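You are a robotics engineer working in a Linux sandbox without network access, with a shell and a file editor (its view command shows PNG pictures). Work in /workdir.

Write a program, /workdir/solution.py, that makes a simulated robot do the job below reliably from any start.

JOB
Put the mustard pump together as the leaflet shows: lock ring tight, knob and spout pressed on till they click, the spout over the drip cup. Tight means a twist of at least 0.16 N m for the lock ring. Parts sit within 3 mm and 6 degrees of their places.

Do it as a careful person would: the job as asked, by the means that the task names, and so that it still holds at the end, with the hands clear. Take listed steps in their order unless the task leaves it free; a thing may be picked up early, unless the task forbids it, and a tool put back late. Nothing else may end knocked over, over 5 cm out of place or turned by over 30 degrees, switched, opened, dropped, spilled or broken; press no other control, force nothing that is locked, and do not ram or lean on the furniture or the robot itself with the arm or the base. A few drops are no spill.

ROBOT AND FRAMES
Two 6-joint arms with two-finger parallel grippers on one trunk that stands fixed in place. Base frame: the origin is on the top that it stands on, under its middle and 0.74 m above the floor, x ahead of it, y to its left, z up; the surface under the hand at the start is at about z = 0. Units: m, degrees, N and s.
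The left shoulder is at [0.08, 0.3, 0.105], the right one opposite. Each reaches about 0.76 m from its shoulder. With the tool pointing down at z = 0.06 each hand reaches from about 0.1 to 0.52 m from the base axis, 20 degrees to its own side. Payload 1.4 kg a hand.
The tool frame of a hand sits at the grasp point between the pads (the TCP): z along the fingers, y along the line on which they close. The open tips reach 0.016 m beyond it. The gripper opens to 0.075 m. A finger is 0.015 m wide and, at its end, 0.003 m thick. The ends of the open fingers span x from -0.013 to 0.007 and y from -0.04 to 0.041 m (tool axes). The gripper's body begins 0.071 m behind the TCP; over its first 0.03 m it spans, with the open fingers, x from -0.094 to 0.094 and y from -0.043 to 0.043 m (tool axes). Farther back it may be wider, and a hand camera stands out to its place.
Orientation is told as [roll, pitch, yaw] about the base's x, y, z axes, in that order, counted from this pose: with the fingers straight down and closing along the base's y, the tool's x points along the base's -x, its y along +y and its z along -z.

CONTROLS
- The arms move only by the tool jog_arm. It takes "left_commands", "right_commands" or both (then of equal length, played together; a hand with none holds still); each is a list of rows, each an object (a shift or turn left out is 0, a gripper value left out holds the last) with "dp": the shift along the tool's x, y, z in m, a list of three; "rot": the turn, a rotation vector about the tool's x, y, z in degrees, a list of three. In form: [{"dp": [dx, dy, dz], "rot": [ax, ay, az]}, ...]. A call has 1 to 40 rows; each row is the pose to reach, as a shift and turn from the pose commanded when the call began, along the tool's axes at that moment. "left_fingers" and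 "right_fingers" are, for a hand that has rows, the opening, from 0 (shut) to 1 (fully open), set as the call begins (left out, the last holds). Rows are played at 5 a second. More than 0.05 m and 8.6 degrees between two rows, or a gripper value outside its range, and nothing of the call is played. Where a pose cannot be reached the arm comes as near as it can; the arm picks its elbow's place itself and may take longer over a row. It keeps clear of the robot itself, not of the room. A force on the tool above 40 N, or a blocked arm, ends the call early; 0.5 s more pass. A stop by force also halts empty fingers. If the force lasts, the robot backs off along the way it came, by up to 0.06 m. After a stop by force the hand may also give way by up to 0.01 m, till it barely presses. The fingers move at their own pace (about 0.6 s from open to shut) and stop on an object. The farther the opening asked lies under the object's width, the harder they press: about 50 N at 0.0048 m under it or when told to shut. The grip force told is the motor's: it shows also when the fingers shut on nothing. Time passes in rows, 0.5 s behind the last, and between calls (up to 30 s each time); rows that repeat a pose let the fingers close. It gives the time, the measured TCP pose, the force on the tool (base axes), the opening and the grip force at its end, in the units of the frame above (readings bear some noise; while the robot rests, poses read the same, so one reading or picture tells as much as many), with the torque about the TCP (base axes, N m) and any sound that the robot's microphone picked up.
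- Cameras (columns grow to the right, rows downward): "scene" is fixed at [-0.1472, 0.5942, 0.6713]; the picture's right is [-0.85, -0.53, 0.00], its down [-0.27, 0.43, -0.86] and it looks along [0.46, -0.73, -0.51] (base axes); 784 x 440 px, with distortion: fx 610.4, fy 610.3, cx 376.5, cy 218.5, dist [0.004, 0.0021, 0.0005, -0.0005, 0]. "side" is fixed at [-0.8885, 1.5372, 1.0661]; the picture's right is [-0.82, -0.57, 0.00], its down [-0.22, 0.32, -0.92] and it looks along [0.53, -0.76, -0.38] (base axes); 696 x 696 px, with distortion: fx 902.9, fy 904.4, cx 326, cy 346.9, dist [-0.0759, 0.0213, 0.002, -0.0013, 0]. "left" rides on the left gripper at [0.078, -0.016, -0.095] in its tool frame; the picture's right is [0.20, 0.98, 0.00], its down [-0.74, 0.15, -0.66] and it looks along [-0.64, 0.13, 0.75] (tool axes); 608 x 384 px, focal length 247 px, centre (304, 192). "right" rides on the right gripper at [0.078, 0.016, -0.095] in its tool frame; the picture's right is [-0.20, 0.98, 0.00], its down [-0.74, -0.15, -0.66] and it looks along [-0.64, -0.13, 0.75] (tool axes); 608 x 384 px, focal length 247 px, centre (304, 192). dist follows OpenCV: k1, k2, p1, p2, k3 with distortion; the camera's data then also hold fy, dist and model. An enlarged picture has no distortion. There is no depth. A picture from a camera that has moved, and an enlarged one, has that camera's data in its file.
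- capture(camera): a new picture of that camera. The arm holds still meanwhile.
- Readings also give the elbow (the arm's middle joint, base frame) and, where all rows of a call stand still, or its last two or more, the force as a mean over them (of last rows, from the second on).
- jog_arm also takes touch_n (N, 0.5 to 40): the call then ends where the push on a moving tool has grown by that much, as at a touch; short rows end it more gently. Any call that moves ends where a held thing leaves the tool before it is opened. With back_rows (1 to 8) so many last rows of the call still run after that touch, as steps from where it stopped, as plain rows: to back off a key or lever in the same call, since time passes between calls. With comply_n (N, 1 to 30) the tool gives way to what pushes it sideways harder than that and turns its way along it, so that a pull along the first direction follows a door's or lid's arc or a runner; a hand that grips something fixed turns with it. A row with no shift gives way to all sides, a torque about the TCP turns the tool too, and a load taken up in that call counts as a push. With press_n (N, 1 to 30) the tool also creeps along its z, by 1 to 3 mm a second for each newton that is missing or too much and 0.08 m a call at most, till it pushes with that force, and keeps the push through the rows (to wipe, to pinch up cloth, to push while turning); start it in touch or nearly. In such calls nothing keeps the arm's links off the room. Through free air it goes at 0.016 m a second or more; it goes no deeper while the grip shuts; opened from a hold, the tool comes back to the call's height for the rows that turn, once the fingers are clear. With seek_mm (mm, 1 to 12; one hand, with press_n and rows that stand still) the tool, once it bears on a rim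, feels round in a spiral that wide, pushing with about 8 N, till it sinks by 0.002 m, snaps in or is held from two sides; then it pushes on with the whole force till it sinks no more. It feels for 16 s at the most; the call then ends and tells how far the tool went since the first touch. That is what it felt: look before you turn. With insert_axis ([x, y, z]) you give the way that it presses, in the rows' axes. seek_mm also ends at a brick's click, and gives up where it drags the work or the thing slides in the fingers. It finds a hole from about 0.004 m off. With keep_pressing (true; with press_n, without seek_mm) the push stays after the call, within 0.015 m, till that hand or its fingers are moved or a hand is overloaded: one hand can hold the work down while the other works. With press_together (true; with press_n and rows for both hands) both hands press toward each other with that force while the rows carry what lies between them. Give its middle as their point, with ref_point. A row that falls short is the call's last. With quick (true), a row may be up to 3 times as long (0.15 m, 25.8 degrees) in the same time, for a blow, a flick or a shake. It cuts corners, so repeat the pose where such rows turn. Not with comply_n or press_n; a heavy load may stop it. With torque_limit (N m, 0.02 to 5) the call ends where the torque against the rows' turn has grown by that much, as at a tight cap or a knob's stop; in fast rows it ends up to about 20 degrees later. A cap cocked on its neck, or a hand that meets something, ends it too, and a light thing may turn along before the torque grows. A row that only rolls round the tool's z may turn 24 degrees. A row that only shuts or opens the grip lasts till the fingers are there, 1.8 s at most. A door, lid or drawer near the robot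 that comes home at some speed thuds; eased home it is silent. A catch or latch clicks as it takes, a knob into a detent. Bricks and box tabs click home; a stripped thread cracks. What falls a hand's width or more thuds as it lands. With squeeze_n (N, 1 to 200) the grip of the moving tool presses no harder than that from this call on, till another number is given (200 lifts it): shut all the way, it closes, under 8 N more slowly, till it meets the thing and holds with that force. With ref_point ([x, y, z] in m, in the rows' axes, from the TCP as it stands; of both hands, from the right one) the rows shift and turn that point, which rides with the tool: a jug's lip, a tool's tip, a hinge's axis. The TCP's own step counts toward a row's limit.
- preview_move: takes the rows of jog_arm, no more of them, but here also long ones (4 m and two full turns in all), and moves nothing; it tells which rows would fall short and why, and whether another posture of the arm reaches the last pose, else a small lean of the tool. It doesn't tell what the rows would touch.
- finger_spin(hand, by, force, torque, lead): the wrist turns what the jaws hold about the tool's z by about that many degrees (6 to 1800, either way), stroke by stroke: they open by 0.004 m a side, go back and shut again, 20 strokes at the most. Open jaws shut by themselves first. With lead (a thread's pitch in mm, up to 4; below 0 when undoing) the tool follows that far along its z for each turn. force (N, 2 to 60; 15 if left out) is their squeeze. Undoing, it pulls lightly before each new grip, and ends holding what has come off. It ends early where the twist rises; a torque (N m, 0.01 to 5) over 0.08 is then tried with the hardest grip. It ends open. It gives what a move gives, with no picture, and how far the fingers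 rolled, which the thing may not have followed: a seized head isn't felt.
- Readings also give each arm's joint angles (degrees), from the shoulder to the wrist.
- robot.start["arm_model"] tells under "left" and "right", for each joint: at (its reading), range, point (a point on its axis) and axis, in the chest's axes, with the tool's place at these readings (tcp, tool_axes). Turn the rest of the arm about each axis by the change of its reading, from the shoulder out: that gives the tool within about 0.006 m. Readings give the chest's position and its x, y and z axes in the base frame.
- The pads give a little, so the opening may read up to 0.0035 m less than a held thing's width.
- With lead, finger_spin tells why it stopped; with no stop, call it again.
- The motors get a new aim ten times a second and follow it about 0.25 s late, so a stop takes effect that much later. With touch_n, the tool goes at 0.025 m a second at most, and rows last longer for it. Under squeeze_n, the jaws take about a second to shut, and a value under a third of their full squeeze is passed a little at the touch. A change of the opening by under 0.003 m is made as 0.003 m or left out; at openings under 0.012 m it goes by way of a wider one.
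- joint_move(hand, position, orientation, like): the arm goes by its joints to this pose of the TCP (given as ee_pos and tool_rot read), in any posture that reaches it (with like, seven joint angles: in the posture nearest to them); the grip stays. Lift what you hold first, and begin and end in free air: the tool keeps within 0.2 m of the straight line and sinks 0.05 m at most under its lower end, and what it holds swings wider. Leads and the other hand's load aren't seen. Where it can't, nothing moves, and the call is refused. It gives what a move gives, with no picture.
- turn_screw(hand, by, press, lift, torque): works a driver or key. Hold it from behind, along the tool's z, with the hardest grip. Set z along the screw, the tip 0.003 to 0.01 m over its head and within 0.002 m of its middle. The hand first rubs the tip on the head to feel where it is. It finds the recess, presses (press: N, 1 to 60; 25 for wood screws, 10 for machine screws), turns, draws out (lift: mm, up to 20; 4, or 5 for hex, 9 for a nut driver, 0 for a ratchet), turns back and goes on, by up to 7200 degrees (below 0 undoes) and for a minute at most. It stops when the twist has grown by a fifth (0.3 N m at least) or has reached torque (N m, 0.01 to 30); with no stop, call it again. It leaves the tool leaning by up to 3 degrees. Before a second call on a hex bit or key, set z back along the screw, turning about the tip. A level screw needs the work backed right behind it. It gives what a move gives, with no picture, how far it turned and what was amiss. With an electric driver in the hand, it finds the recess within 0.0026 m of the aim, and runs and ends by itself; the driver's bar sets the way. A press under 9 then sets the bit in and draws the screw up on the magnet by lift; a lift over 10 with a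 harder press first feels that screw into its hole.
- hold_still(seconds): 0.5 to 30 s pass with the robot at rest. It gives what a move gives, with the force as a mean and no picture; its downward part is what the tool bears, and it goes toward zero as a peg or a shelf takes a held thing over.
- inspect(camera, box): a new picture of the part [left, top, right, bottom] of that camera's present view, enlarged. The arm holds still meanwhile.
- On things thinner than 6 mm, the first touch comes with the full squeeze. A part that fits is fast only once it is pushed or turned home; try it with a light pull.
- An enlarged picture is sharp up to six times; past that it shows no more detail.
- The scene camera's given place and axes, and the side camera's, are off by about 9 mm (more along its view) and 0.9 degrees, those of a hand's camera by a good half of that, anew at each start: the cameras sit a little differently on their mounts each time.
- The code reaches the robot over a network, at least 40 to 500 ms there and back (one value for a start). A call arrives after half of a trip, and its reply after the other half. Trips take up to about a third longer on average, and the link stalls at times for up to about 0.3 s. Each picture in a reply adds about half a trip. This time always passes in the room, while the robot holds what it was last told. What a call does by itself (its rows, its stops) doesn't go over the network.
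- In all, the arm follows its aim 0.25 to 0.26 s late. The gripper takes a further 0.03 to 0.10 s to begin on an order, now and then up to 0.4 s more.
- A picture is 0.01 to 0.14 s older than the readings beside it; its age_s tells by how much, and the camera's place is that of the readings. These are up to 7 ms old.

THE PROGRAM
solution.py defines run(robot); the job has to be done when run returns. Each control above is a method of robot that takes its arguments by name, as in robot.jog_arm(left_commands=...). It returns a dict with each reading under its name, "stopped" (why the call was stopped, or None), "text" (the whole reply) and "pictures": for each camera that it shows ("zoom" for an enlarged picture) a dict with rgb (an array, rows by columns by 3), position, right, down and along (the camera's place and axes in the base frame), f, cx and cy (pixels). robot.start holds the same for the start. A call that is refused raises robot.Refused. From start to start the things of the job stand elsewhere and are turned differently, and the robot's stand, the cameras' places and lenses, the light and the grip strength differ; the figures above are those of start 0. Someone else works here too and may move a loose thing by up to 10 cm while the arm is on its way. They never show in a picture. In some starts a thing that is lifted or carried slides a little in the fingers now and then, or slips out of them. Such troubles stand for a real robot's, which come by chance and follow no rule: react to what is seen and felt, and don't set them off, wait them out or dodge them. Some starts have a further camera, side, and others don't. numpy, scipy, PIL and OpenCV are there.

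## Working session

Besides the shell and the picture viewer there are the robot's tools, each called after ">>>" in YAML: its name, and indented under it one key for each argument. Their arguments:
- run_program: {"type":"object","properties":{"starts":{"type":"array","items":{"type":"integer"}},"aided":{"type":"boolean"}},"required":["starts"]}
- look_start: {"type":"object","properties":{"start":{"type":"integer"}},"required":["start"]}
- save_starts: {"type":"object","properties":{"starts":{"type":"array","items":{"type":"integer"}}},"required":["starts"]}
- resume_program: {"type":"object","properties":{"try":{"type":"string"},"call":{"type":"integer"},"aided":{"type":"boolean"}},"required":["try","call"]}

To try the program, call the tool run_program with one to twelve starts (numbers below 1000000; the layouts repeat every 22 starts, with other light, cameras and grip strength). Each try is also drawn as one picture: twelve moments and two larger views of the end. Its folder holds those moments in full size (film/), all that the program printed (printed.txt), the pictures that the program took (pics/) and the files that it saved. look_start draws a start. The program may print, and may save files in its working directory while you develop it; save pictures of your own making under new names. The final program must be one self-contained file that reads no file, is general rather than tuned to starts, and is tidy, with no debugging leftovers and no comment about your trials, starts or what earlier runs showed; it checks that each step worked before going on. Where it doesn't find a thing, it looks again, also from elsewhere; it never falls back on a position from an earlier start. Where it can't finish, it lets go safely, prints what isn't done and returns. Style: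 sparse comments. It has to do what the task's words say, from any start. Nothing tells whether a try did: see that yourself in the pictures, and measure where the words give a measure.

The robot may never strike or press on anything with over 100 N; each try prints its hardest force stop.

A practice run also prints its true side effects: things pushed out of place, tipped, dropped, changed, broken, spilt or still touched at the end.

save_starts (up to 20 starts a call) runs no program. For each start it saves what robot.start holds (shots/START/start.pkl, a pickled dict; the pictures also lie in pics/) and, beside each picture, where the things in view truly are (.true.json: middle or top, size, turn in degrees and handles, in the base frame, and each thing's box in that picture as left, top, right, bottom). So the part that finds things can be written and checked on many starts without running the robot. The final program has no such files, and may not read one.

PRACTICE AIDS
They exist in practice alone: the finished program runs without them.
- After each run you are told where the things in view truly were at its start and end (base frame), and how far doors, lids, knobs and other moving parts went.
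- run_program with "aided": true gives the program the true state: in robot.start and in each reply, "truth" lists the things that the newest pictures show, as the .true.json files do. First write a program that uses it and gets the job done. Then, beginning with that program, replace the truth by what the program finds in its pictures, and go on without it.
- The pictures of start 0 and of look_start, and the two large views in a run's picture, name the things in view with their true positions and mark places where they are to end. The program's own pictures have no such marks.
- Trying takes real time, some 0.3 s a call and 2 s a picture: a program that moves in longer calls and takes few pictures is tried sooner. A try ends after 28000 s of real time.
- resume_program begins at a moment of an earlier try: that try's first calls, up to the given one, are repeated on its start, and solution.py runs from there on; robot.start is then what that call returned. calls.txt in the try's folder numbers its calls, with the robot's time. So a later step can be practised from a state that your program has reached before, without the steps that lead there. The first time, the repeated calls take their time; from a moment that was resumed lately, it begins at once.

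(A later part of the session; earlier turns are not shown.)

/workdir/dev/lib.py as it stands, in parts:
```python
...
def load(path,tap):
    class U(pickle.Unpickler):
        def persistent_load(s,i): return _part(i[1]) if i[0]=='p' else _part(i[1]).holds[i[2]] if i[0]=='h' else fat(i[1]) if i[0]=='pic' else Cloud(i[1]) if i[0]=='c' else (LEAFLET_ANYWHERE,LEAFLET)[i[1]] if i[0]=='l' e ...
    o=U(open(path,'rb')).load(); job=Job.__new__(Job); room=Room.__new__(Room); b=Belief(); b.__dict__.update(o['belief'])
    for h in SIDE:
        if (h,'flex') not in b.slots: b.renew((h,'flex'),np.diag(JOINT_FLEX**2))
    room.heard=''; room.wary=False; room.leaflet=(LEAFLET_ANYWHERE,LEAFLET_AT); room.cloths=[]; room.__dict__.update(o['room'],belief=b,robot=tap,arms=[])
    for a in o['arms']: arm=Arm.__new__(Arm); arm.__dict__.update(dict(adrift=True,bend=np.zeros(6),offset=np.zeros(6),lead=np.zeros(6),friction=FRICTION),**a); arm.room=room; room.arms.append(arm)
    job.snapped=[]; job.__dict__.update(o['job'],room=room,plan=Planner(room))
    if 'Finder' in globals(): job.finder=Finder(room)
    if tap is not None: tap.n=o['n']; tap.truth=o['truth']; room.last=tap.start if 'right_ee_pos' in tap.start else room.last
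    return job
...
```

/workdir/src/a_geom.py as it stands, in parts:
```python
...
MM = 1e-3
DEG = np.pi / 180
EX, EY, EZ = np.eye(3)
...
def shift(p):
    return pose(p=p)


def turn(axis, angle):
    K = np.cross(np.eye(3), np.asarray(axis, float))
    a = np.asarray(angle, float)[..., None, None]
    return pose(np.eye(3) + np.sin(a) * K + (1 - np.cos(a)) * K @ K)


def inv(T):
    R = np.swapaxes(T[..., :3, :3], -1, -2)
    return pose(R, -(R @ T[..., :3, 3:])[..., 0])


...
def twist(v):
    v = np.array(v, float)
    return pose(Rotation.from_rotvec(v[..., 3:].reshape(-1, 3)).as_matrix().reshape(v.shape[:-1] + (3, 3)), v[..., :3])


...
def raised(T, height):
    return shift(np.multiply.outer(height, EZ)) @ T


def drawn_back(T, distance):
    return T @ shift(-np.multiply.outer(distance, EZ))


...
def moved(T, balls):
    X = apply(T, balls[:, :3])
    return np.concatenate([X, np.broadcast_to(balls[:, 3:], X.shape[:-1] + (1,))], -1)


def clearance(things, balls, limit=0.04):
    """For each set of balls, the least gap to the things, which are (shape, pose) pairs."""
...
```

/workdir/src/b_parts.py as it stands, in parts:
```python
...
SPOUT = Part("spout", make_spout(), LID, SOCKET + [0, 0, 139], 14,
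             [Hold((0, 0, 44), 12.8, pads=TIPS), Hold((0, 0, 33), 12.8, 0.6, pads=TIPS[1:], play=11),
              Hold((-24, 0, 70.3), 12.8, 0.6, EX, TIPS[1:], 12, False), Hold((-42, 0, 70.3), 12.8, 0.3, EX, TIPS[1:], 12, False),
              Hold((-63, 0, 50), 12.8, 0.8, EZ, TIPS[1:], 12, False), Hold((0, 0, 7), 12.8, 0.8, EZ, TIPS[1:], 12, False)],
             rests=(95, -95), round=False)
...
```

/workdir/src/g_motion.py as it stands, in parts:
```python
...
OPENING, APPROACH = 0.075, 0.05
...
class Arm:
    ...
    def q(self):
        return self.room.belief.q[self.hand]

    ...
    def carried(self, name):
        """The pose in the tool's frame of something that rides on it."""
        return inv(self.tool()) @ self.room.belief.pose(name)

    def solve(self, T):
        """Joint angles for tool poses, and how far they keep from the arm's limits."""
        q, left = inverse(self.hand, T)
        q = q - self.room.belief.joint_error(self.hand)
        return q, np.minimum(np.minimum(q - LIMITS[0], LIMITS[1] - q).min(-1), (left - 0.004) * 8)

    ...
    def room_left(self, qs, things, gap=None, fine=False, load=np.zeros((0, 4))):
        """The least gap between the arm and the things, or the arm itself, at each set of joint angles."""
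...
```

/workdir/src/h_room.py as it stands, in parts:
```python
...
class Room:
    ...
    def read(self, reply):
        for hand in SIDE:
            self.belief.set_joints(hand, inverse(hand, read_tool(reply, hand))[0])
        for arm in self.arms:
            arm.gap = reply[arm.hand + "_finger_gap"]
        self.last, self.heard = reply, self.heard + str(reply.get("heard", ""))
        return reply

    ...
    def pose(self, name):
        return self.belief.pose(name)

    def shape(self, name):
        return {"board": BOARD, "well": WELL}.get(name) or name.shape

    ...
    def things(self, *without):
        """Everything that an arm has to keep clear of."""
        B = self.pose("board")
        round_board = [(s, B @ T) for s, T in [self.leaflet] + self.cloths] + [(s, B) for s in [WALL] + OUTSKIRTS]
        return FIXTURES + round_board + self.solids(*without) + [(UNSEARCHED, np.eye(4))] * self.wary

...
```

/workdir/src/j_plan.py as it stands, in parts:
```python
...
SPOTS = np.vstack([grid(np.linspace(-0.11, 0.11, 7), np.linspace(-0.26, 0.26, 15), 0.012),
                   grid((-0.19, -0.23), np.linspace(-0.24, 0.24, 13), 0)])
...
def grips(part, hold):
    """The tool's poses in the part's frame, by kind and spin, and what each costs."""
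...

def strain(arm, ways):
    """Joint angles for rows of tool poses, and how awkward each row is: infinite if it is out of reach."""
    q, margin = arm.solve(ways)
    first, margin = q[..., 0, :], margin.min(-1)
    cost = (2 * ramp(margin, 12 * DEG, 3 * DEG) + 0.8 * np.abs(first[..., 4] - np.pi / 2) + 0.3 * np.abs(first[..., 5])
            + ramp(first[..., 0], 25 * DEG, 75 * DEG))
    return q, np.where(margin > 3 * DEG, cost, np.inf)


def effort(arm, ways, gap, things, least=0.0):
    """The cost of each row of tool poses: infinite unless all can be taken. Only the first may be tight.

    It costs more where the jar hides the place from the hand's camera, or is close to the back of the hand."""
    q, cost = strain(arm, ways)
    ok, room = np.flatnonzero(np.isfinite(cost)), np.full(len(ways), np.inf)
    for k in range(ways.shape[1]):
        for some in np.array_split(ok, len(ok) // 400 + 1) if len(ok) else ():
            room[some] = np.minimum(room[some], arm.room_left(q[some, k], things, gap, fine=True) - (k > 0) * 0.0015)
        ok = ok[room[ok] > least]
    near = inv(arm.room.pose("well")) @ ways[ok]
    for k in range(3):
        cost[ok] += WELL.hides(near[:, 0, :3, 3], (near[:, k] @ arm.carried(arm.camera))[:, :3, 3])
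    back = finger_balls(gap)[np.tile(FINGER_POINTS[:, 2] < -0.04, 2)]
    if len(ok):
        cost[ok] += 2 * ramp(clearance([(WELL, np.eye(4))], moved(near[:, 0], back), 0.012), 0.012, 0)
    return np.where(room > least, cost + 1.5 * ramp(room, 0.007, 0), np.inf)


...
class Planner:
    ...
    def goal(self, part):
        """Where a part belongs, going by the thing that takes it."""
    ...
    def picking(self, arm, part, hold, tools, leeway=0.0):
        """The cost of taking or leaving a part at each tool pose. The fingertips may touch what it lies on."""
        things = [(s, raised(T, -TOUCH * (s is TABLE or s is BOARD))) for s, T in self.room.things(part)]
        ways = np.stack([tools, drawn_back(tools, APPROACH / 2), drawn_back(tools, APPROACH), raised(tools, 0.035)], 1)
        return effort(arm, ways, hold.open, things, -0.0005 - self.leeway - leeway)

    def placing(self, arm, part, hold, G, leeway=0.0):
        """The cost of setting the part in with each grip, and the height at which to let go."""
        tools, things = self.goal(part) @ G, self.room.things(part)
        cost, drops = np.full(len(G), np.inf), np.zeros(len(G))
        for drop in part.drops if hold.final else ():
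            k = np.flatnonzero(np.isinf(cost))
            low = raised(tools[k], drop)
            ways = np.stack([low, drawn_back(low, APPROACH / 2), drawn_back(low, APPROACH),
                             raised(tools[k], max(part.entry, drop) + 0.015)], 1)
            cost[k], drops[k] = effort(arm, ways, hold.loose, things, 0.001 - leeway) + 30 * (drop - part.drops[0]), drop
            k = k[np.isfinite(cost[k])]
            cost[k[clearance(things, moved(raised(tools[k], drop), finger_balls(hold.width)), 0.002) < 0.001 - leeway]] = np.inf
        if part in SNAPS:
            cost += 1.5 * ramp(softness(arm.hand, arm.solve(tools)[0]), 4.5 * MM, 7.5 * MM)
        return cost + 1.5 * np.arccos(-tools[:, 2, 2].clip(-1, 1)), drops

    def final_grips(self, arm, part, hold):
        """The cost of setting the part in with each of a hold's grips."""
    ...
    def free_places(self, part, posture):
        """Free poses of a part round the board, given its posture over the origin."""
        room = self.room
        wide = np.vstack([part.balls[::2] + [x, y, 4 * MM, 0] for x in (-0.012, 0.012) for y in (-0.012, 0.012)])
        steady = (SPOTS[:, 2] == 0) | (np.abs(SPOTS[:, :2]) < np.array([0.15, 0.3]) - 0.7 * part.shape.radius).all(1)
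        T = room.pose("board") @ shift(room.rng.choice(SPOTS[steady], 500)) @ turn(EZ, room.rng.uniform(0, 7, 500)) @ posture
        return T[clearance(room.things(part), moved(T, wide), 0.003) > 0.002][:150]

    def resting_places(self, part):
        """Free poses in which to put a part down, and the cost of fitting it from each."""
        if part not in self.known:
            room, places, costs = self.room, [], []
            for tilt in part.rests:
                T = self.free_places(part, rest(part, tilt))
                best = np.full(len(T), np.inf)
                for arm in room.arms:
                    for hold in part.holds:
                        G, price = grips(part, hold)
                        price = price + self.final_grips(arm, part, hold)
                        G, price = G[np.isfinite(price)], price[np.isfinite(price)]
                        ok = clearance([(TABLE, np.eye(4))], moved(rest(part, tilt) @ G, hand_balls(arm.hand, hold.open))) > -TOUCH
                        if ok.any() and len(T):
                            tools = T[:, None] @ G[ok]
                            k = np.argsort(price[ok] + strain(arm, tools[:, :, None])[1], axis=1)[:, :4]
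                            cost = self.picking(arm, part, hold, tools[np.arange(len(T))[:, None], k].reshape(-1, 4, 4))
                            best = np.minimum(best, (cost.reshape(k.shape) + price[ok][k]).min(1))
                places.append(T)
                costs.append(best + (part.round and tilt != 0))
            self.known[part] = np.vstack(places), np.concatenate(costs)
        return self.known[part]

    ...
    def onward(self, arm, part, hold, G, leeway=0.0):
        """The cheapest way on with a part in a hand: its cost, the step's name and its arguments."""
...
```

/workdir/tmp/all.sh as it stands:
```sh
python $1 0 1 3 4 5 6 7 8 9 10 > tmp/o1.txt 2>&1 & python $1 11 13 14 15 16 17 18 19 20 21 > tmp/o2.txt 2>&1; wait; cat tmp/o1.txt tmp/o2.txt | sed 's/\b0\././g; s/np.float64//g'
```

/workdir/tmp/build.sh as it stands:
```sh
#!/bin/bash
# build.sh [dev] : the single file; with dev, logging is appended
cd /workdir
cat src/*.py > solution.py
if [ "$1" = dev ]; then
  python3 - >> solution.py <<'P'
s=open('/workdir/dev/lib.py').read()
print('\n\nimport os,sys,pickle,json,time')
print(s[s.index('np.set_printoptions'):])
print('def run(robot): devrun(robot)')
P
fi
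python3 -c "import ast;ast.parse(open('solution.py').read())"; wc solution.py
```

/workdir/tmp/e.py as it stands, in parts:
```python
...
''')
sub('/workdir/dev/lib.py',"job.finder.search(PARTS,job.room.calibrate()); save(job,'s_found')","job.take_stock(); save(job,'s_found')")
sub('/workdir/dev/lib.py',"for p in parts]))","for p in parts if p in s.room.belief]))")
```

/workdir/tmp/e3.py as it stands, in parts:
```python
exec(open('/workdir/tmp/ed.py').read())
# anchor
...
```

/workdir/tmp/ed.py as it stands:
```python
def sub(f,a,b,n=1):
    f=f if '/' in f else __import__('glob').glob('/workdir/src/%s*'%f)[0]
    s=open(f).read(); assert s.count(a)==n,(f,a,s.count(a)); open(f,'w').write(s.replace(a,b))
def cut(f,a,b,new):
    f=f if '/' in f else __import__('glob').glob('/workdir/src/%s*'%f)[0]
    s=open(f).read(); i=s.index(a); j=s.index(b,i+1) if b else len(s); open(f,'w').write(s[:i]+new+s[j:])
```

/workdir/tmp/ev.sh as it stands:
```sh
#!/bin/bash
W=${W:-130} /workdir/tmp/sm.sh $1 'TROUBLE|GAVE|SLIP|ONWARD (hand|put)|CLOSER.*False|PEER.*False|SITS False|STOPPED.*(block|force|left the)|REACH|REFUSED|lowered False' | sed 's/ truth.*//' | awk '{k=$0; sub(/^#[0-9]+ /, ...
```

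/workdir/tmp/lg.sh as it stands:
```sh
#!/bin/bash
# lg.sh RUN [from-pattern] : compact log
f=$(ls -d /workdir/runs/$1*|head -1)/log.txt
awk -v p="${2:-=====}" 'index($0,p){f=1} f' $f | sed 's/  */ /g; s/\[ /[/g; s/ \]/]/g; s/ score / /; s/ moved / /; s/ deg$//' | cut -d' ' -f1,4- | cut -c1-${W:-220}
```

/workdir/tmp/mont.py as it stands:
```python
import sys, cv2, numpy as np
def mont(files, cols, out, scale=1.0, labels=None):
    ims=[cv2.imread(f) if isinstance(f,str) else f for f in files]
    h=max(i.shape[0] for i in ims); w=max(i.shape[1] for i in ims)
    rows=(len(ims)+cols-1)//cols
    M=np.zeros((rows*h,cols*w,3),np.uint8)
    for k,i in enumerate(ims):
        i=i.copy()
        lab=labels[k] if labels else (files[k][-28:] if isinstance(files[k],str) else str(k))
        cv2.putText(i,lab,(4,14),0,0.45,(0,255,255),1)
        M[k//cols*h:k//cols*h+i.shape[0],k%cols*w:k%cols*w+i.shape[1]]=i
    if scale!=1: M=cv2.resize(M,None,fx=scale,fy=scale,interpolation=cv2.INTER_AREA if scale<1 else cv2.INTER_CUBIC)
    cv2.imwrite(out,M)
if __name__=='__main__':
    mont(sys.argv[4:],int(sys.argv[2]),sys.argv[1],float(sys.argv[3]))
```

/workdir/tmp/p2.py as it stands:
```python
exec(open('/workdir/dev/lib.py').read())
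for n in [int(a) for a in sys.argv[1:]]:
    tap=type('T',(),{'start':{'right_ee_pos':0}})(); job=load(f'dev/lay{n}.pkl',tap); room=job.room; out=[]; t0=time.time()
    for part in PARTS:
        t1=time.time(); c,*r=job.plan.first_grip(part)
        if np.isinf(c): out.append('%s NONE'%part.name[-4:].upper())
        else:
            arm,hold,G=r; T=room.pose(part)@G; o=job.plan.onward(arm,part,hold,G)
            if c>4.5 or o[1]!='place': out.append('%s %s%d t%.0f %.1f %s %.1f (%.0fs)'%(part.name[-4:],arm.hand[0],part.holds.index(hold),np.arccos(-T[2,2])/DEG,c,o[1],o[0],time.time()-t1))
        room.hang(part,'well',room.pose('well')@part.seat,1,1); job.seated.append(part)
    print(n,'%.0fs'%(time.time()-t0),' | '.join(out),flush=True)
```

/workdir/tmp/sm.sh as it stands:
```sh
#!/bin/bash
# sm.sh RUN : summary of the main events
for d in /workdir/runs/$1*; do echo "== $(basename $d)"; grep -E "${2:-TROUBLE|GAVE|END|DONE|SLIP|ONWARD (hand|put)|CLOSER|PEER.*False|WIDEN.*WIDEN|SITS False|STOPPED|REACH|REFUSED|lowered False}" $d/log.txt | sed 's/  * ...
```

```bash
cd /workdir; cat > tmp/t1.py <<'E'
exec(open('/workdir/dev/lib.py').read())
tap=type('T',(),{'start':{'right_ee_pos':0}})(); job=load('runs/044_start19/s_held470.pkl',tap); room=job.room; P=job.plan; part=SPOUT
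arm=room.arms[0]; G=inv(arm.carried(part))
for a in room.arms:
    for h in part.holds[:2]:
        Gs,price=grips(part,h); c=P.final_grips(a,part,h)+price; k=np.argsort(c)[:12]; k=k[np.isfinite(c[k])]
        print(a.hand,part.holds.index(h),np.isfinite(c).sum())
        for i in k[:12]:
            T=P.goal(part)@Gs[i]; q,m=a.solve(np.stack([T,drawn_back(T,APPROACH),raised(T,.03)]))
            print('   %.1f tilt %.0f az %.0f'%(c[i],np.arccos(-T[2,2])/DEG,np.arctan2(T[1,2],T[0,2])/DEG),(q[0]/DEG).round(),(m/DEG).round(),(a.room_left(q,room.things(part),h.loose,True)*1e3).round(1))
r=P.onward(arm,part,arm.hold,G,1.5*MM); print(r[:2]); H=r[4]; T=P.goal(part)@H; print('tilt',np.arccos(-T[2,2])/DEG,np.arctan2(T[1,2],T[0,2])/DEG, r[3] is part.holds[0])
a=room.arms[1]; print(P.placing(a,part,r[3],H[None]))
rng=np.random.default_rng(0); Hs=H@twist(rng.normal(size=(200,6))*[.001,.0005,.001,.03,.03,.03]); print(np.isfinite(P.placing(a,part,r[3],Hs,1.5*MM)[0]).mean())
E
python3 tmp/t1.py; python3 tmp/mont.py tmp/m.jpg 2 0.8 runs/044_start19/o47[37]_?_spout.jpg runs/044_start19/o486_r_spout.jpg
```

```text
left 0 68
   4.4 tilt 90 az -101 [ 47.  30.  97. -36.  35.   1.] [33. 27. 33.] [11.8 26.  17. ]
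   4.5 tilt 90 az -111 [ 45.  35.  88. -32.  23.   1.] [21. 15. 21.] [ 6.2 19.1 10.3]
   4.6 tilt 90 az -91 [ 49.  25. 104. -38.  47.   1.] [45. 41. 45.] [16.  32.9 21.5]
   4.6 tilt 98 az -101 [ 46.  33. 101. -56.  35.  11.] [32. 26. 33.] [10.  24.4 17.8]
   4.7 tilt 75 az -111 [ 46.  35.  68.  19.  28. -27.] [23. 22. 16.] [ 8.  28.2 11.3]
   4.7 tilt 90 az -111 [ 44.  34.  89. -32.  22.   1.] [20. 15. 20.] [ 8.7 21.6 12.4]
   4.7 tilt 83 az -111 [ 45.  33.  80.  -5.  24. -15.] [22. 17. 22.] [ 9.9 24.6 11.8]
   4.7 tilt 83 az -101 [ 47.  27.  91. -15.  36.  -9.] [34. 29. 34.] [15.9 31.5 18.4]
   4.8 tilt 98 az -91 [ 49.  28. 108. -55.  47.   7.] [33. 27. 39.] [15.2 29.4 19.7]
   4.8 tilt 90 az -101 [ 46.  29.  98. -36.  34.   1.] [32. 27. 32.] [14.5 29.1 19.4]
   4.8 tilt 83 az -91 [ 49.  23.  98. -20.  48.  -6.] [46. 41. 46.] [18.  38.5 22. ]
   4.9 tilt 98 az -81 [ 52.  25. 113. -55.  61.   5.] [33. 27. 39.] [16.8 26.5 16.8]
left 1 66
   4.6 tilt 68 az -91 [ 51.  26.  81.  12.  53. -16.] [36. 44. 29.] [10.2 38.  20.3]
   4.6 tilt 68 az -101 [ 49.  32.  71.  21.  42. -25.] [26. 31. 19.] [10.2 31.2 15.6]
   4.8 tilt 75 az -101 [ 48.  29.  83.   3.  38. -18.] [36. 32. 32.] [10.6 29.5 16.7]
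   4.8 tilt 75 az -91 [ 50.  24.  91.  -5.  50. -11.] [48. 44. 42.] [10.6 36.8 21. ]
   4.9 tilt 83 az -101 [ 47.  28.  92. -17.  36.  -9.] [34. 29. 34.] [11.1 28.5 17.7]
   4.9 tilt 75 az -81 [ 53.  21.  97. -10.  62.  -7.] [56. 57. 49.] [10.6 40.  23. ]
   4.9 tilt 75 az -71 [ 57.  19. 100. -12.  75.  -3.] [60. 65. 53.] [10.6 40.  24.2]
   5.0 tilt 90 az -101 [ 46.  30.  99. -38.  34.   1.] [32. 27. 32.] [11.1 28.  19.4]
   5.0 tilt 75 az -111 [ 46.  35.  70.  16.  28. -27.] [25. 22. 19.] [ 6.3 22.   9.6]
   5.0 tilt 83 az -61 [ 60.  18. 109. -28.  89.   1.] [60. 54. 66.] [11.1 36.5 26.1]
   5.0 tilt 68 az -91 [ 51.  26.  81.  12.  53. -16.] [36. 44. 29.] [11.2 39.9 20.8]
   5.0 tilt 83 az -91 [ 49.  24. 100. -23.  48.  -6.] [46. 41. 46.] [11.1 36.1 21.9]
right 0 4
   3.5 tilt 22 az -1 [20. -5. 91. 73. 95. 21.] [15.  3.  8.] [16.4 40.  25.8]
   4.5 tilt 60 az 69 [-18. -10. 125.  60.  28.  98.] [20.  5. 20.] [17.  40.  21.6]
   5.0 tilt 52 az 69 [-17. -11. 120.  66.  35.  98.] [20.  3. 15.] [19.8 40.  22.8]
   5.1 tilt 67 az 69 [-19.  -9. 129.  55.  20.  97.] [18.  4. 18.] [15.1 40.  21.6]
right 1 13
   4.6 tilt 45 az 69 [-14. -11. 118.  67.  43. 101.] [17.  5. 14.] [10.8 40.  24.5]
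   4.6 tilt 37 az 69 [-11. -11. 113.  70.  51. 105.] [13.  3. 11.] [11.  39.3 23.7]
   4.7 tilt 52 az 69 [-17. -10. 122.  63.  35.  98.] [20.  6. 18.] [10.1 40.  25.3]
   4.9 tilt 82 az 49 [-14. -40. 152.  -6.  26. -13.] [23.  9. 24.] [11.4 21.5 23.1]
   5.0 tilt 60 az 69 [-19.  -9. 126.  60.  28.  96.] [22.  5. 21.] [ 9.  40.  25.8]
   5.2 tilt 45 az 69 [-15. -11. 117.  68.  43. 101.] [17.  4. 14.] [12.6 40.  25. ]
   5.3 tilt 52 az 69 [-18. -10. 122.  64.  35.  98.] [20.  5. 17.] [11.7 40.  25.7]
   5.6 tilt 90 az 49 [-15. -38. 162. -34.  23.   2.] [13.  4. 19.] [11.1 19.8 23. ]
   5.6 tilt 60 az 69 [-20.  -9. 126.  61.  28.  95.] [23.  4. 20.] [10.8 40.  26.3]
   5.6 tilt 67 az 69 [-20.  -7. 130.  56.  20.  94.] [18.  4. 18.] [ 7.5 40.  26.2]
   5.9 tilt 82 az 59 [-17. -30. 146.   3.  14. -25.] [12.  3. 12.] [11.1 36.6 26.2]
   6.2 tilt 90 az 49 [-16. -38. 162. -33.  22.   2.] [13.  3. 19.] [11.2 19.6 22.6]
(np.float64(6.862814867498698), 'hand_over')
tilt 22.462774367874818 -0.8752512547915078 True
(array([2.73]), array([0.]))
0.605
```

View /workdir/tmp/m.jpg

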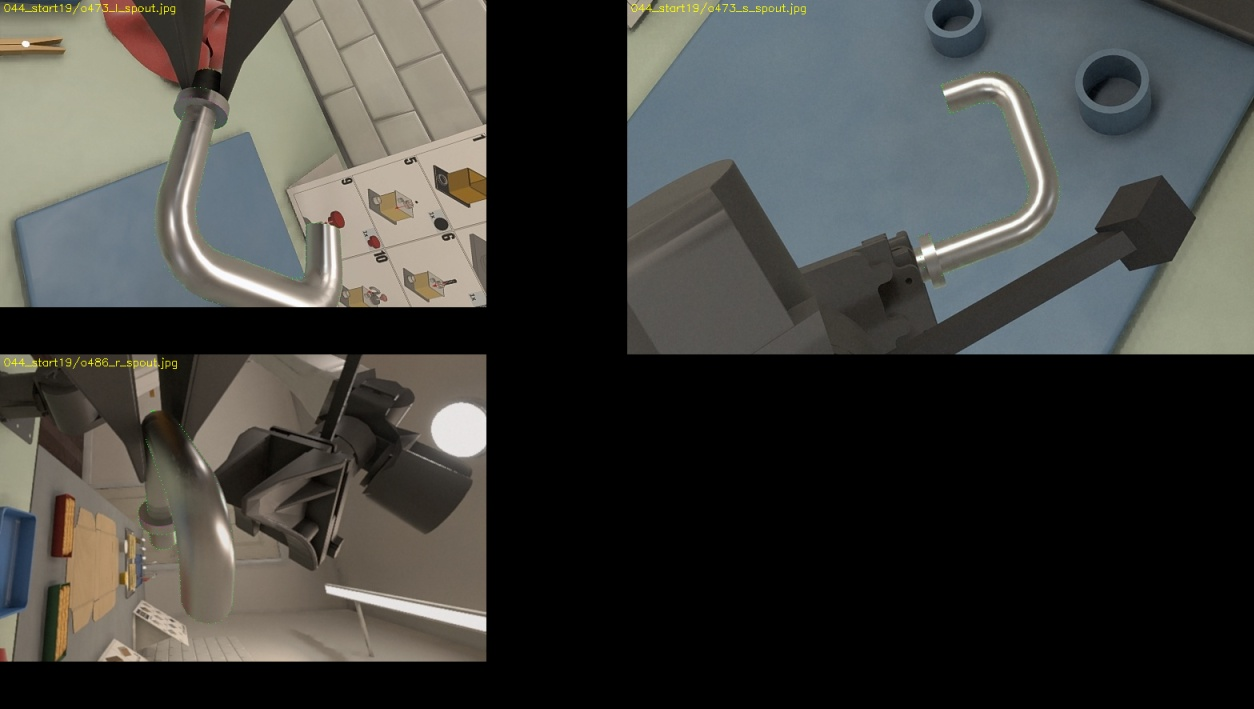

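```bash
cd /workdir; cat > tmp/e.py <<'E'
exec(open('/workdir/tmp/ed.py').read())
sub('j_','def strain(arm, ways):','def strain(arm, ways, leeway=0.0):')
sub('j_','np.where(margin > 3 * DEG, cost, np.inf)','np.where(margin > (0 if leeway else 4 * DEG), cost, np.inf)')
sub('j_','def effort(arm, ways, gap, things, least=0.0):','def effort(arm, ways, gap, things, least, leeway=0.0):')
sub('j_','''    q, cost = strain(arm, ways)
    ok, room''','''    (q, cost), least = strain(arm, ways, leeway), least - leeway
    ok, room''')
sub('j_','-0.0005 - self.leeway - leeway)','-0.0005, self.leeway + leeway)')
sub('j_','things, 0.001 - leeway) + 30','things, 0.001, leeway) + 30')
cut('j_','''        wide = np.vstack([part.balls''','    def resting_places','''        wide = np.vstack([moved(posture, part.balls[::2]) + [x, y, 4 * MM, 0] for x in (-0.012, 0.012) for y in (-0.012, 0.012)])
        steady = (SPOTS[:, 2] == 0) | (np.abs(SPOTS[:, :2]) < np.array([0.15, 0.3]) - 0.7 * part.shape.radius).all(1)
        T = room.pose("board") @ shift(room.rng.choice(SPOTS[steady], 500)) @ turn(EZ, room.rng.uniform(0, 7, 500))
        return T[clearance(room.things(part), moved(T, wide), 0.003) > 0.002][:150] @ posture

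''')
E
python3 tmp/e.py; python3 tmp/t1.py | tail -4;  time sh tmp/all.sh tmp/p2.py
```

```text
   5.3 tilt 52 az 69 [-18. -10. 122.  64.  35.  98.] [20.  5. 17.] [11.7 40.  25.7]
   5.6 tilt 90 az 49 [-15. -38. 162. -34.  23.   2.] [13.  4. 19.] [11.1 19.8 23. ]
   5.6 tilt 60 az 69 [-20.  -9. 126.  61.  28.  95.] [23.  4. 20.] [10.8 40.  26.3]
(np.float64(10.438643270593975), 'put_down')
0 29s rrel l2 t18 7.1 hand_over 4.6 (7s) | pout r2 t6 13.2 hand_over 11.5 (6s)
1 19s lid r0 t38 5.4 place 3.4 (2s) | nger r0 t60 8.4 place 3.6 (1s) | pout r4 t1 9.5 hand_over 8.1 (5s)
3 28s  cup r0 t53 5.4 place 4.0 (3s) | lid l0 t37 5.6 place 3.9 (3s) | pout r4 t53 6.8 hand_over 6.1 (9s)
4 34s lid r0 t23 5.9 place 3.0 (3s) | knob r1 t0 9.9 hand_over 8.2 (8s) | pout r3 t8 10.7 hand_over 10.0 (6s)
5 20s pout r5 t32 9.7 hand_over 8.6 (4s)
6 23s pout r4 t2 10.0 hand_over 7.6 (7s)
7 25s pout r4 t9 8.9 hand_over 7.2 (7s)
8 25s  cup r0 t37 6.4 place 1.5 (2s) | pout r4 t4 9.6 hand_over 8.1 (7s)
9 24s lid r0 t30 5.6 place 3.4 (3s) | pout r4 t10 9.7 hand_over 8.1 (5s)
10 34s rrel l2 t3 6.8 hand_over 4.4 (10s) | nger r1 t17 6.6 hand_over 5.6 (7s) | pout r4 t25 10.5 hand_over 7.8 (4s)
11 24s pout r4 t25 11.0 hand_over 8.5 (6s)
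13 27s pout r5 t50 9.4 hand_over 8.3 (6s)
14 34s rrel l1 t3 7.7 place 4.7 (12s) | pout r1 t45 6.5 place 3.7 (7s)
15 28s lid r0 t30 5.1 place 2.7 (3s) | knob r1 t23 8.5 hand_over 7.8 (7s) | pout r3 t39 8.4 hand_over 8.1 (5s)
16 24s pout r1 t31 7.3 place 3.8 (8s)
17 19s lid l0 t35 4.9 put_down 4.8 (2s) | pout r5 t43 10.1 hand_over 8.2 (6s)
18 21s ring r0 t23 4.9 place 4.0 (1s) | pout r4 t6 9.0 hand_over 8.2 (5s)
19 24s pout l5 t32 12.1 hand_over 9.0 (5s)
20 26s lid l0 t14 5.7 put_down 5.6 (3s) | pout r1 t23 5.9 place 3.5 (2s)
21 24s rrel r0 t30 6.1 place 2.7 (3s) | pout r5 t13 11.2 put_down 9.3 (5s)Traceback (most recent call last):
  File "/workdir/tmp/t1.py", line 11, in <module>
    r=P.onward(arm,part,arm.hold,G,1.5*MM); print(r[:2]); H=r[4]; T=P.goal(part)@H; print('tilt',np.arccos(-T[2,2])/DEG,np.arctan2(T[1,2],T[0,2])/DEG, r[3] is part.holds[0])
                                                            ~^^^
IndexError: tuple index out of range

real	4m22.186s
user	7m13.079s
sys	1m4.423s
```

```bash
cd /workdir; W=150 tmp/lg.sh 044_start15 '===== lock' | awk '{n=substr($1,2)+0} n>=360&&n<=392'; tmp/build.sh dev
```

```text
#360 grip r 55.4 16.0
#361 STOPPED stopped in row 11 (right hand): the torque grew by the amount asked; the commanded pose is
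#363 grip r 55.0 27.7
#364 glide r z 175.2 [-0.26 -0.27 0.02] F [1.6, -1.2, 0.7] T [0.05, 0.16, 0.22]
#365 glide r z 175.2 [-0.09 0.11 0.05] F [0.5, -1.4, 0.6] T [0.09, 0.08, 0.26]
#366 glide r z 175.2 [0.07 0.08 0.06] F [0.7, -0.9, -0.1] T [0.06, 0.11, 0.36]
#367 glide r z 175.2 [0.14 0.16 0.08] F [1.2, -2.7, -0.2] T [0.2, 0.09, 0.42]
#369 grip r 67.2 0.0
#371 glide r z 220.1 [-0.24 0.38 4.2] F [0.6, 0.0, 2.4] T [0.02, 0.03, -0.01]
#373 obs r:lid 0.75/80 2.8 | r:unger 0.86/35 0.2 | s:well 0.70/26 0.3 | s:lid 0.70/174 0.5 | s:unger 0.88!/16 0.2 | r: ring 0.84/121 0.3 | s: ring 0.8
#373 DONE lock ring [18.7 0.4 145.4] yaw -0.0 lean 0.3 truth [0.343, -0.205, 0.169] yaw -17.0 tilt 0 well [0.29, -0.205] -90.0
#373 SAVED s_lockring
#373 ===== knob
#373 GRASP knob right 1 tilt 22 [454.4 -581.0 30.1] yaw 143.9 lean 179.9
#374 REACH arm can: row 13 (row 13: joint 4 at its end (1 is at the shoulder); short by 0.015 m and 3.0 degrees)
#374 TROUBLE Stopped the right arm was stopped: out of reach truth [0.444, -0.588, 0.016] yaw 99.0 tilt 180 well [0.29, -0.205] -90.0
#379 travel r [-53 10 77 80 60 86] [0.67 -0.45 -0.45]
#381 obs r:well 0.68/164 2.1 | r:board 0.80/156 0.4 | r:well 0.66/164 0.2
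#381 travel r [-62 25 61 54 49 66] [0.18 1.55 2.38]
#383 obs r:board 0.97!/12 0.2
#383 travel r [-30 20 66 58 92 107] [-0.66 -0.67 -3.6]
#385 obs r:board 0.95/91 2.4
#385 travel r [-40 15 65 60 90 0] [0.95 -0.54 -0.28]
#387 obs s:well 0.78/291 0.2 | s:board 0.89/430 0.4 | s:well 0.78/291 0.1
#387 travel r [-36 16 67 80 88 -5] [0.23 0.13 0.45]
#390 obs r:board 1.00/46 1.2
#390 travel r [-36 25 57 80 90 106] [-1.45 -0.11 -0.65]
  2402  15533 126913 solution.py
```

>>> run_program:
  starts: [19,20,21,25]
  aided: true

```text
start 19: the program ran to its end; ended at 992 s after 502 calls; force stops 0; side effects: none; picture: runs/045_start19/film.png
truly, at the start (base frame, m): drip cup middle [0.509, -0.401, 0.028], turned -115.0 degrees; pump lid middle [0.38, 0.026, 0.029], turned 59.0 degrees; pump barrel middle [0.235, -0.078, 0.076], turned 140.0 degrees; valve ball middle [0.29, -0.32, 0.03], turned 90.0 degrees; pump spring middle [0.39, -0.08, 0.057], turned -90.0 degrees; pump plunger middle [0.524, -0.17, 0.052], turned -106.0 degrees; lock ring middle [0.216, -0.334, 0.021], turned 101.0 degrees; pump knob middle [0.326, -0.495, 0.028], turned -46.0 degrees; pump spout middle [0.487, -0.12, 0.021], turned -142.0 degrees; red napkin middle [0.481, 0.276, 0.018], its own corners [[0.499, 0.269, 0.008], [0.533, 0.195, 0.01], [0.459, 0.161, 0.001], [0.379, 0.378, 0.001]], 33% lying open; blue peg tin middle [0.27, 0.34, 0.015], turned -90.0 degrees; clothes peg middle [0.26, 0.245, 0.006], turned -90.0 degrees; mustard well middle [0.34, -0.206, 0.077], turned -89.0 degrees; blue drying board middle [0.375, -0.205, 0.019], turned -90.0 degrees; green fry carton middle [0.37, 0.54, 0.012], turned -90.0 degrees; yellow t-shirt middle [0.341, -0.682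, 0.032], its own corners (two of the hem, then the upper outer ends) [[0.345, -0.761, 0.001], [0.337, -0.689, 0.001], [0.439, -0.633, 0.001], [0.264, -0.737, 0.001]], the middle of its top edge [0.363, -0.598, 0.005], 21% lying open
truly, at the end (base frame, m): drip cup middle [0.271, -0.206, 0.04], turned -99.0 degrees; pump lid middle [0.376, -0.206, 0.151], turned -90.0 degrees; pump barrel middle [0.394, -0.206, 0.112], turned 99.0 degrees; valve ball middle [0.394, -0.205, 0.061], turned 137.0 degrees; pump spring middle [0.394, -0.206, 0.104], turned -92.0 degrees; pump plunger middle [0.395, -0.205, 0.189], turned -78.0 degrees; lock ring middle [0.394, -0.206, 0.169], turned -7.0 degrees; pump knob middle [0.395, -0.205, 0.233], turned 3.0 degrees; pump spout middle [0.303, -0.206, 0.19], turned -90.0 degrees; yellow t-shirt middle [0.341, -0.682, 0.032], its own corners (two of the hem, then the upper outer ends) [[0.345, -0.761, 0.001], [0.337, -0.689, 0.001], [0.439, -0.633, 0.001], [0.264, -0.737, 0.001]], the middle of its top edge [0.363, -0.598, 0.005], 21% lying open; blue peg tin middle [0.27, 0.34, 0.015], turned -90.0 degrees; red napkin middle [0.481, 0.276, 0.018], its own corners [[0.499, 0.269, 0.008], [0.533, 0.195, 0.01], [0.459, 0.161, 0.001], [0.379, 0.378, 0.001]], 33% lying open; mustard well middle [0.34, -0.206, 0.077], turned -89.0 degrees; clothes peg middle [0.26, 0.245, 0.006], turned -90.0 degrees; blue drying board middle [0.375, -0.205, 0.019], turned -90.0 degrees
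truly, parts that move: pizza box lid flap turns from 90 (shut) to 0 (open) degrees: 0 at the start, 0 to 0 on the way, 0 at the end; pizza box left lid wing turns from 90 (shut) to 0 (open) degrees: 0 at the start, 0 to 0 on the way, 0 at the end; pizza box lid turns from 90 (shut) to 0 (open) degrees: 0 at the start, 0 to 0 on the way, 0 at the end; pizza box right lid wing turns from 90 (shut) to 0 (open) degrees: 0 at the start, 0 to 0 on the way, 0 at the end
left []

start 20: the program ran to its end; ended at 1004 s after 494 calls; force stops 0; side effects: none; picture: runs/045_start20/film.png
truly, at the start (base frame, m): drip cup middle [0.504, -0.308, 0.028], turned 34.0 degrees; pump lid middle [0.464, 0.144, 0.029], turned 156.0 degrees; pump barrel middle [0.31, 0.076, 0.076], turned -174.0 degrees; valve ball middle [0.29, -0.22, 0.03], turned 90.0 degrees; pump spring middle [0.39, 0.02, 0.057], turned -90.0 degrees; pump plunger middle [0.49, -0.11, 0.052], turned -103.0 degrees; lock ring middle [0.263, -0.383, 0.024], turned 109.0 degrees; pump knob middle [0.389, -0.42, 0.018], turned -25.0 degrees; pump spout middle [0.407, -0.27, 0.021], turned -54.0 degrees; red napkin middle [0.481, 0.376, 0.018], its own corners [[0.499, 0.369, 0.008], [0.533, 0.295, 0.01], [0.459, 0.261, 0.001], [0.379, 0.478, 0.001]], 33% lying open; clothes peg middle [0.26, 0.345, 0.006], turned -90.0 degrees; mustard well middle [0.34, -0.105, 0.077], turned -90.0 degrees; blue peg tin middle [0.27, 0.44, 0.015], turned -90.0 degrees; blue drying board middle [0.375, -0.105, 0.019], turned -90.0 degrees; yellow t-shirt middle [0.341, -0.582, 0.032], its own corners (two of the hem, then the upper outer ends) [[0.345, -0.661, 0.001], [0.337, -0.589, 0.001], [0.439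, -0.533, 0.001], [0.264, -0.637, 0.001]], the middle of its top edge [0.363, -0.498, 0.005], 21% lying open; pump leaflet middle [0.66, -0.105, 0.133], turned -90.0 degrees
truly, at the end (base frame, m): drip cup middle [0.271, -0.106, 0.04], turned -67.0 degrees; pump lid middle [0.376, -0.104, 0.151], turned -90.0 degrees; pump barrel middle [0.395, -0.104, 0.112], turned 154.0 degrees; valve ball middle [0.395, -0.104, 0.061], turned 124.0 degrees; pump spring middle [0.394, -0.104, 0.104], turned -57.0 degrees; pump plunger middle [0.394, -0.105, 0.189], turned -173.0 degrees; lock ring middle [0.394, -0.104, 0.169], turned 154.0 degrees; pump knob middle [0.394, -0.105, 0.233], turned 113.0 degrees; pump spout middle [0.303, -0.105, 0.19], turned -90.0 degrees; yellow t-shirt middle [0.341, -0.582, 0.032], its own corners (two of the hem, then the upper outer ends) [[0.345, -0.661, 0.001], [0.337, -0.589, 0.001], [0.439, -0.533, 0.001], [0.264, -0.637, 0.001]], the middle of its top edge [0.363, -0.498, 0.005], 21% lying open; blue peg tin middle [0.27, 0.44, 0.015], turned -90.0 degrees; red napkin middle [0.481, 0.376, 0.018], its own corners [[0.499, 0.369, 0.008], [0.533, 0.295, 0.01], [0.459, 0.261, 0.001], [0.379, 0.478, 0.001]], 33% lying open; clothes peg middle [0.26, 0.345, 0.006], turned -90.0 degrees
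truly, parts that move: pizza box left back ear turns from 90 (shut) to 0 (open) degrees: 0 at the start, 0 to 0 on the way, 0 at the end; pizza box lid flap turns from 90 (shut) to 0 (open) degrees: 0 at the start, 0 to 0 on the way, 0 at the end; pizza box left lid wing turns from 90 (shut) to 0 (open) degrees: 0 at the start, 0 to 0 on the way, 0 at the end; pizza box lid turns from 90 (shut) to 0 (open) degrees: 0 at the start, 0 to 0 on the way, 0 at the end
left []

start 21: the program ran to its end; ended at 1267 s after 509 calls; force stops 0; side effects: none; picture: runs/045_start21/film.png
truly, at the start (base frame, m): drip cup middle [0.371, -0.423, 0.028], turned 11.0 degrees; pump lid middle [0.45, 0.042, 0.029], turned 57.0 degrees; pump barrel middle [0.138, -0.069, 0.018], turned 90.0 degrees; valve ball middle [0.29, -0.32, 0.03], turned 90.0 degrees; pump spring middle [0.39, -0.08, 0.057], turned -90.0 degrees; pump plunger middle [0.511, -0.124, 0.052], turned -75.0 degrees; lock ring middle [0.272, -0.517, 0.02], turned -33.0 degrees; pump knob middle [0.356, -0.497, 0.028], turned 94.0 degrees; pump spout middle [0.411, -0.326, 0.021], turned -107.0 degrees; red napkin middle [0.481, 0.276, 0.018], its own corners [[0.499, 0.269, 0.008], [0.533, 0.195, 0.01], [0.459, 0.161, 0.001], [0.379, 0.378, 0.001]], 33% lying open; blue peg tin middle [0.27, 0.34, 0.015], turned -90.0 degrees; clothes peg middle [0.26, 0.245, 0.006], turned -90.0 degrees; mustard well middle [0.34, -0.205, 0.077], turned -90.0 degrees; blue drying board middle [0.375, -0.205, 0.019], turned -90.0 degrees; green fry carton middle [0.37, 0.54, 0.012], turned -90.0 degrees; yellow t-shirt middle [0.341, -0.682, 0.032], its own corners (two of the hem, then the upper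 outer ends) [[0.345, -0.761, 0.001], [0.337, -0.689, 0.001], [0.439, -0.633, 0.001], [0.264, -0.737, 0.001]], the middle of its top edge [0.363, -0.598, 0.005], 21% lying open
truly, at the end (base frame, m): drip cup middle [0.271, -0.206, 0.04], turned -104.0 degrees; pump lid middle [0.375, -0.205, 0.151], turned -90.0 degrees; pump barrel middle [0.393, -0.205, 0.112], turned 3.0 degrees; valve ball middle [0.393, -0.205, 0.061], turned 51.0 degrees; pump spring middle [0.394, -0.205, 0.104], turned -80.0 degrees; pump plunger middle [0.394, -0.205, 0.189], turned -54.0 degrees; lock ring middle [0.393, -0.205, 0.169], turned 45.0 degrees; pump knob middle [0.394, -0.205, 0.233], turned 144.0 degrees; pump spout middle [0.302, -0.205, 0.19], turned -90.0 degrees; green fry carton middle [0.37, 0.54, 0.012], turned -90.0 degrees; yellow t-shirt middle [0.341, -0.682, 0.032], its own corners (two of the hem, then the upper outer ends) [[0.345, -0.761, 0.001], [0.337, -0.689, 0.001], [0.439, -0.633, 0.001], [0.264, -0.737, 0.001]], the middle of its top edge [0.363, -0.598, 0.005], 21% lying open; red fry carton middle [0.21, 0.54, 0.012], turned -90.0 degrees; blue peg tin middle [0.27, 0.34, 0.015], turned -90.0 degrees; red napkin middle [0.481, 0.276, 0.018], its own corners [[0.499, 0.269, 0.008], [0.533, 0.195, 0.01], [0.459, 0.161, 0.001], [0.379, 0.378, 0.001]], 33% lying open; mustard well middle [0.34, -0.205, 0.077], turned -90.0 degrees; clothes peg middle [0.26, 0.245, 0.006], turned -90.0 degrees
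truly, parts that move: pizza box lid flap turns from 90 (shut) to 0 (open) degrees: 0 at the start, 0 to 0 on the way, 0 at the end; pizza box left lid wing turns from 90 (shut) to 0 (open) degrees: 0 at the start, 0 to 0 on the way, 0 at the end; pizza box lid turns from 90 (shut) to 0 (open) degrees: 0 at the start, 0 to 0 on the way, 0 at the end; pizza box right lid wing turns from 90 (shut) to 0 (open) degrees: 0 at the start, 0 to 0 on the way, 0 at the end; pizza box back wall turns from 90 (shut) to 0 (open) degrees: -0 at the start, -0 to -0 on the way, -0 at the end
left []

start 25: the program ran to its end; ended at 1252 s after 499 calls; force stops 0; side effects: none; picture: runs/045_start25/film.png
truly, at the start (base frame, m): drip cup middle [0.5, -0.265, 0.028], turned 77.0 degrees; pump lid middle [0.461, 0.231, 0.029], turned -175.0 degrees; pump barrel middle [0.191, -0.026, 0.064], turned -102.0 degrees; valve ball middle [0.29, -0.17, 0.03], turned 90.0 degrees; pump spring middle [0.39, 0.07, 0.057], turned -90.0 degrees; pump plunger middle [0.516, -0.147, 0.052], turned -64.0 degrees; lock ring middle [0.202, -0.222, 0.018], turned 97.0 degrees; pump knob middle [0.469, -0.342, 0.028], turned 57.0 degrees; pump spout middle [0.388, -0.225, 0.051], turned -90.0 degrees; red napkin middle [0.481, 0.426, 0.018], its own corners [[0.499, 0.419, 0.008], [0.533, 0.345, 0.01], [0.459, 0.311, 0.001], [0.379, 0.528, 0.001]], 33% lying open; clothes peg middle [0.26, 0.395, 0.006], turned -90.0 degrees; mustard well middle [0.34, -0.055, 0.077], turned -90.0 degrees; blue peg tin middle [0.27, 0.49, 0.015], turned -90.0 degrees; yellow t-shirt middle [0.341, -0.532, 0.032], its own corners (two of the hem, then the upper outer ends) [[0.345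, -0.611, 0.001], [0.337, -0.539, 0.001], [0.439, -0.483, 0.001], [0.264, -0.587, 0.001]], the middle of its top edge [0.363, -0.448, 0.005], 21% lying open; blue drying board middle [0.375, -0.055, 0.019], turned -90.0 degrees; pump leaflet middle [0.648, -0.018, 0.133], turned -90.0 degrees
truly, at the end (base frame, m): drip cup middle [0.271, -0.054, 0.04], turned 67.0 degrees; pump lid middle [0.376, -0.055, 0.151], turned -90.0 degrees; pump barrel middle [0.394, -0.055, 0.112], turned -130.0 degrees; pump spring middle [0.394, -0.055, 0.104], turned -100.0 degrees; pump plunger middle [0.394, -0.055, 0.189], turned -51.0 degrees; lock ring middle [0.394, -0.055, 0.169], turned 98.0 degrees; pump knob middle [0.394, -0.055, 0.232], turned 107.0 degrees; pump spout middle [0.303, -0.054, 0.19], turned -91.0 degrees; yellow t-shirt middle [0.341, -0.532, 0.032], its own corners (two of the hem, then the upper outer ends) [[0.345, -0.611, 0.001], [0.337, -0.539, 0.001], [0.439, -0.483, 0.001], [0.264, -0.587, 0.001]], the middle of its top edge [0.363, -0.448, 0.005], 21% lying open; green fry carton middle [0.37, 0.69, 0.012], turned -90.0 degrees; blue peg tin middle [0.27, 0.49, 0.015], turned -90.0 degrees; red napkin middle [0.481, 0.426, 0.018], its own corners [[0.499, 0.419, 0.008], [0.533, 0.345, 0.01], [0.459, 0.311, 0.001], [0.379, 0.528, 0.001]], 33% lying open; red fry carton middle [0.21, 0.69, 0.012], turned -90.0 degrees; pizza box lid flap middle [0.285, 0.775, 0.002], turned to 0.0 degrees (shut 90.0, open 0.0); clothes peg middle [0.26, 0.395, 0.006], turned -90.0 degrees; pizza box left lid wing middle [0.393, 0.885, 0.002], turned to 0.0 degrees (shut 90.0, open 0.0)
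truly, parts that move: pizza box lid flap turns from 90 (shut) to 0 (open) degrees: 0 at the start, 0 to 0 on the way, 0 at the end; pizza box left lid wing turns from 90 (shut) to 0 (open) degrees: 0 at the start, 0 to 0 on the way, 0 at the end
left []
```

```bash
cd /workdir; W=120 tmp/ev.sh 045; W=110 tmp/sm.sh 045_start25 'PEER|DONE ball|DONE spring'
```

```text
== 045_start19
#274 TROUBLE Failed the lock ring lies otherwise than it seemed
#449 SLIP [1.86 1.6 -.08] .33/171 .52/171 ev 604
#449 ONWARD hand_over 8.9
#502 t992 c97
== 045_start20
#79 ONWARD put_down 5.8
#494 t1004 c88
== 045_start21
#397 TROUBLE Failed the spout is not where it was
#431 ONWARD put_down 9.4
#459 SLIP [-.36 -1.52 5.41] .74/143 .87/151 ev 42
#495 STOPPED stopped in row 4 (left hand): the arm was blocked; the commanded pose is now the measured 
#509 t1266 c111
== 045_start25
#73 ONWARD put_down 5.5
#448 ONWARD hand_over 5.7
#499 t1252 c87
== 045_start25
#200 PEER ball True
#200 DONE ball [18.1 .7 41.8] yaw -.0 lean .0 truth [.393, -.055, .061] yaw 30.0 tilt 35 well [.34, -.055] -90
#236 PEER spring True
#236 DONE spring [16.0 -2.4 47.1] yaw .0 lean 1.4 truth [.393, -.056, .104] yaw -100.0 tilt 0 well [.34, -.055
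#499 t1252 c87
```

```bash
cd /workdir; tmp/build.sh; python3 -m pyflakes solution.py 2>&1 | head; python3 - <<'E'
import ast,re,collections
s=open('/workdir/solution.py').read(); t=ast.parse(s)
names=collections.Counter(re.findall(r'[A-Za-z_]\w*',s))
defs=[n.name for n in ast.walk(t) if isinstance(n,(ast.FunctionDef,ast.ClassDef))]+[x.id for n in t.body if isinstance(n,ast.Assign) for tg in n.targets for x in ast.walk(tg) if isinstance(x,ast.Name)]+[a.asname or a.name for n in t.body if isinstance(n,(ast.Import,ast.ImportFrom)) for a in n.names]
print([d for d in defs if names[d]<2])
attrs=collections.Counter(n.attr for n in ast.walk(t) if isinstance(n,ast.Attribute) and isinstance(n.ctx,ast.Load))
print({n.attr for n in ast.walk(t) if isinstance(n,ast.Attribute) and isinstance(n.ctx,ast.Store) and not attrs[n.attr]})
print(sum(len(l)>125 for l in s.split('\n')),max(map(len,s.split('\n'))))
E
cat runs/045_start25/printed.txt | head -5 | cut -c1-200
```

```text
  2275  14904 117170 solution.py
python3.13: No module named pyflakes
['run', '__contains__']
set()
22 140
left []
```

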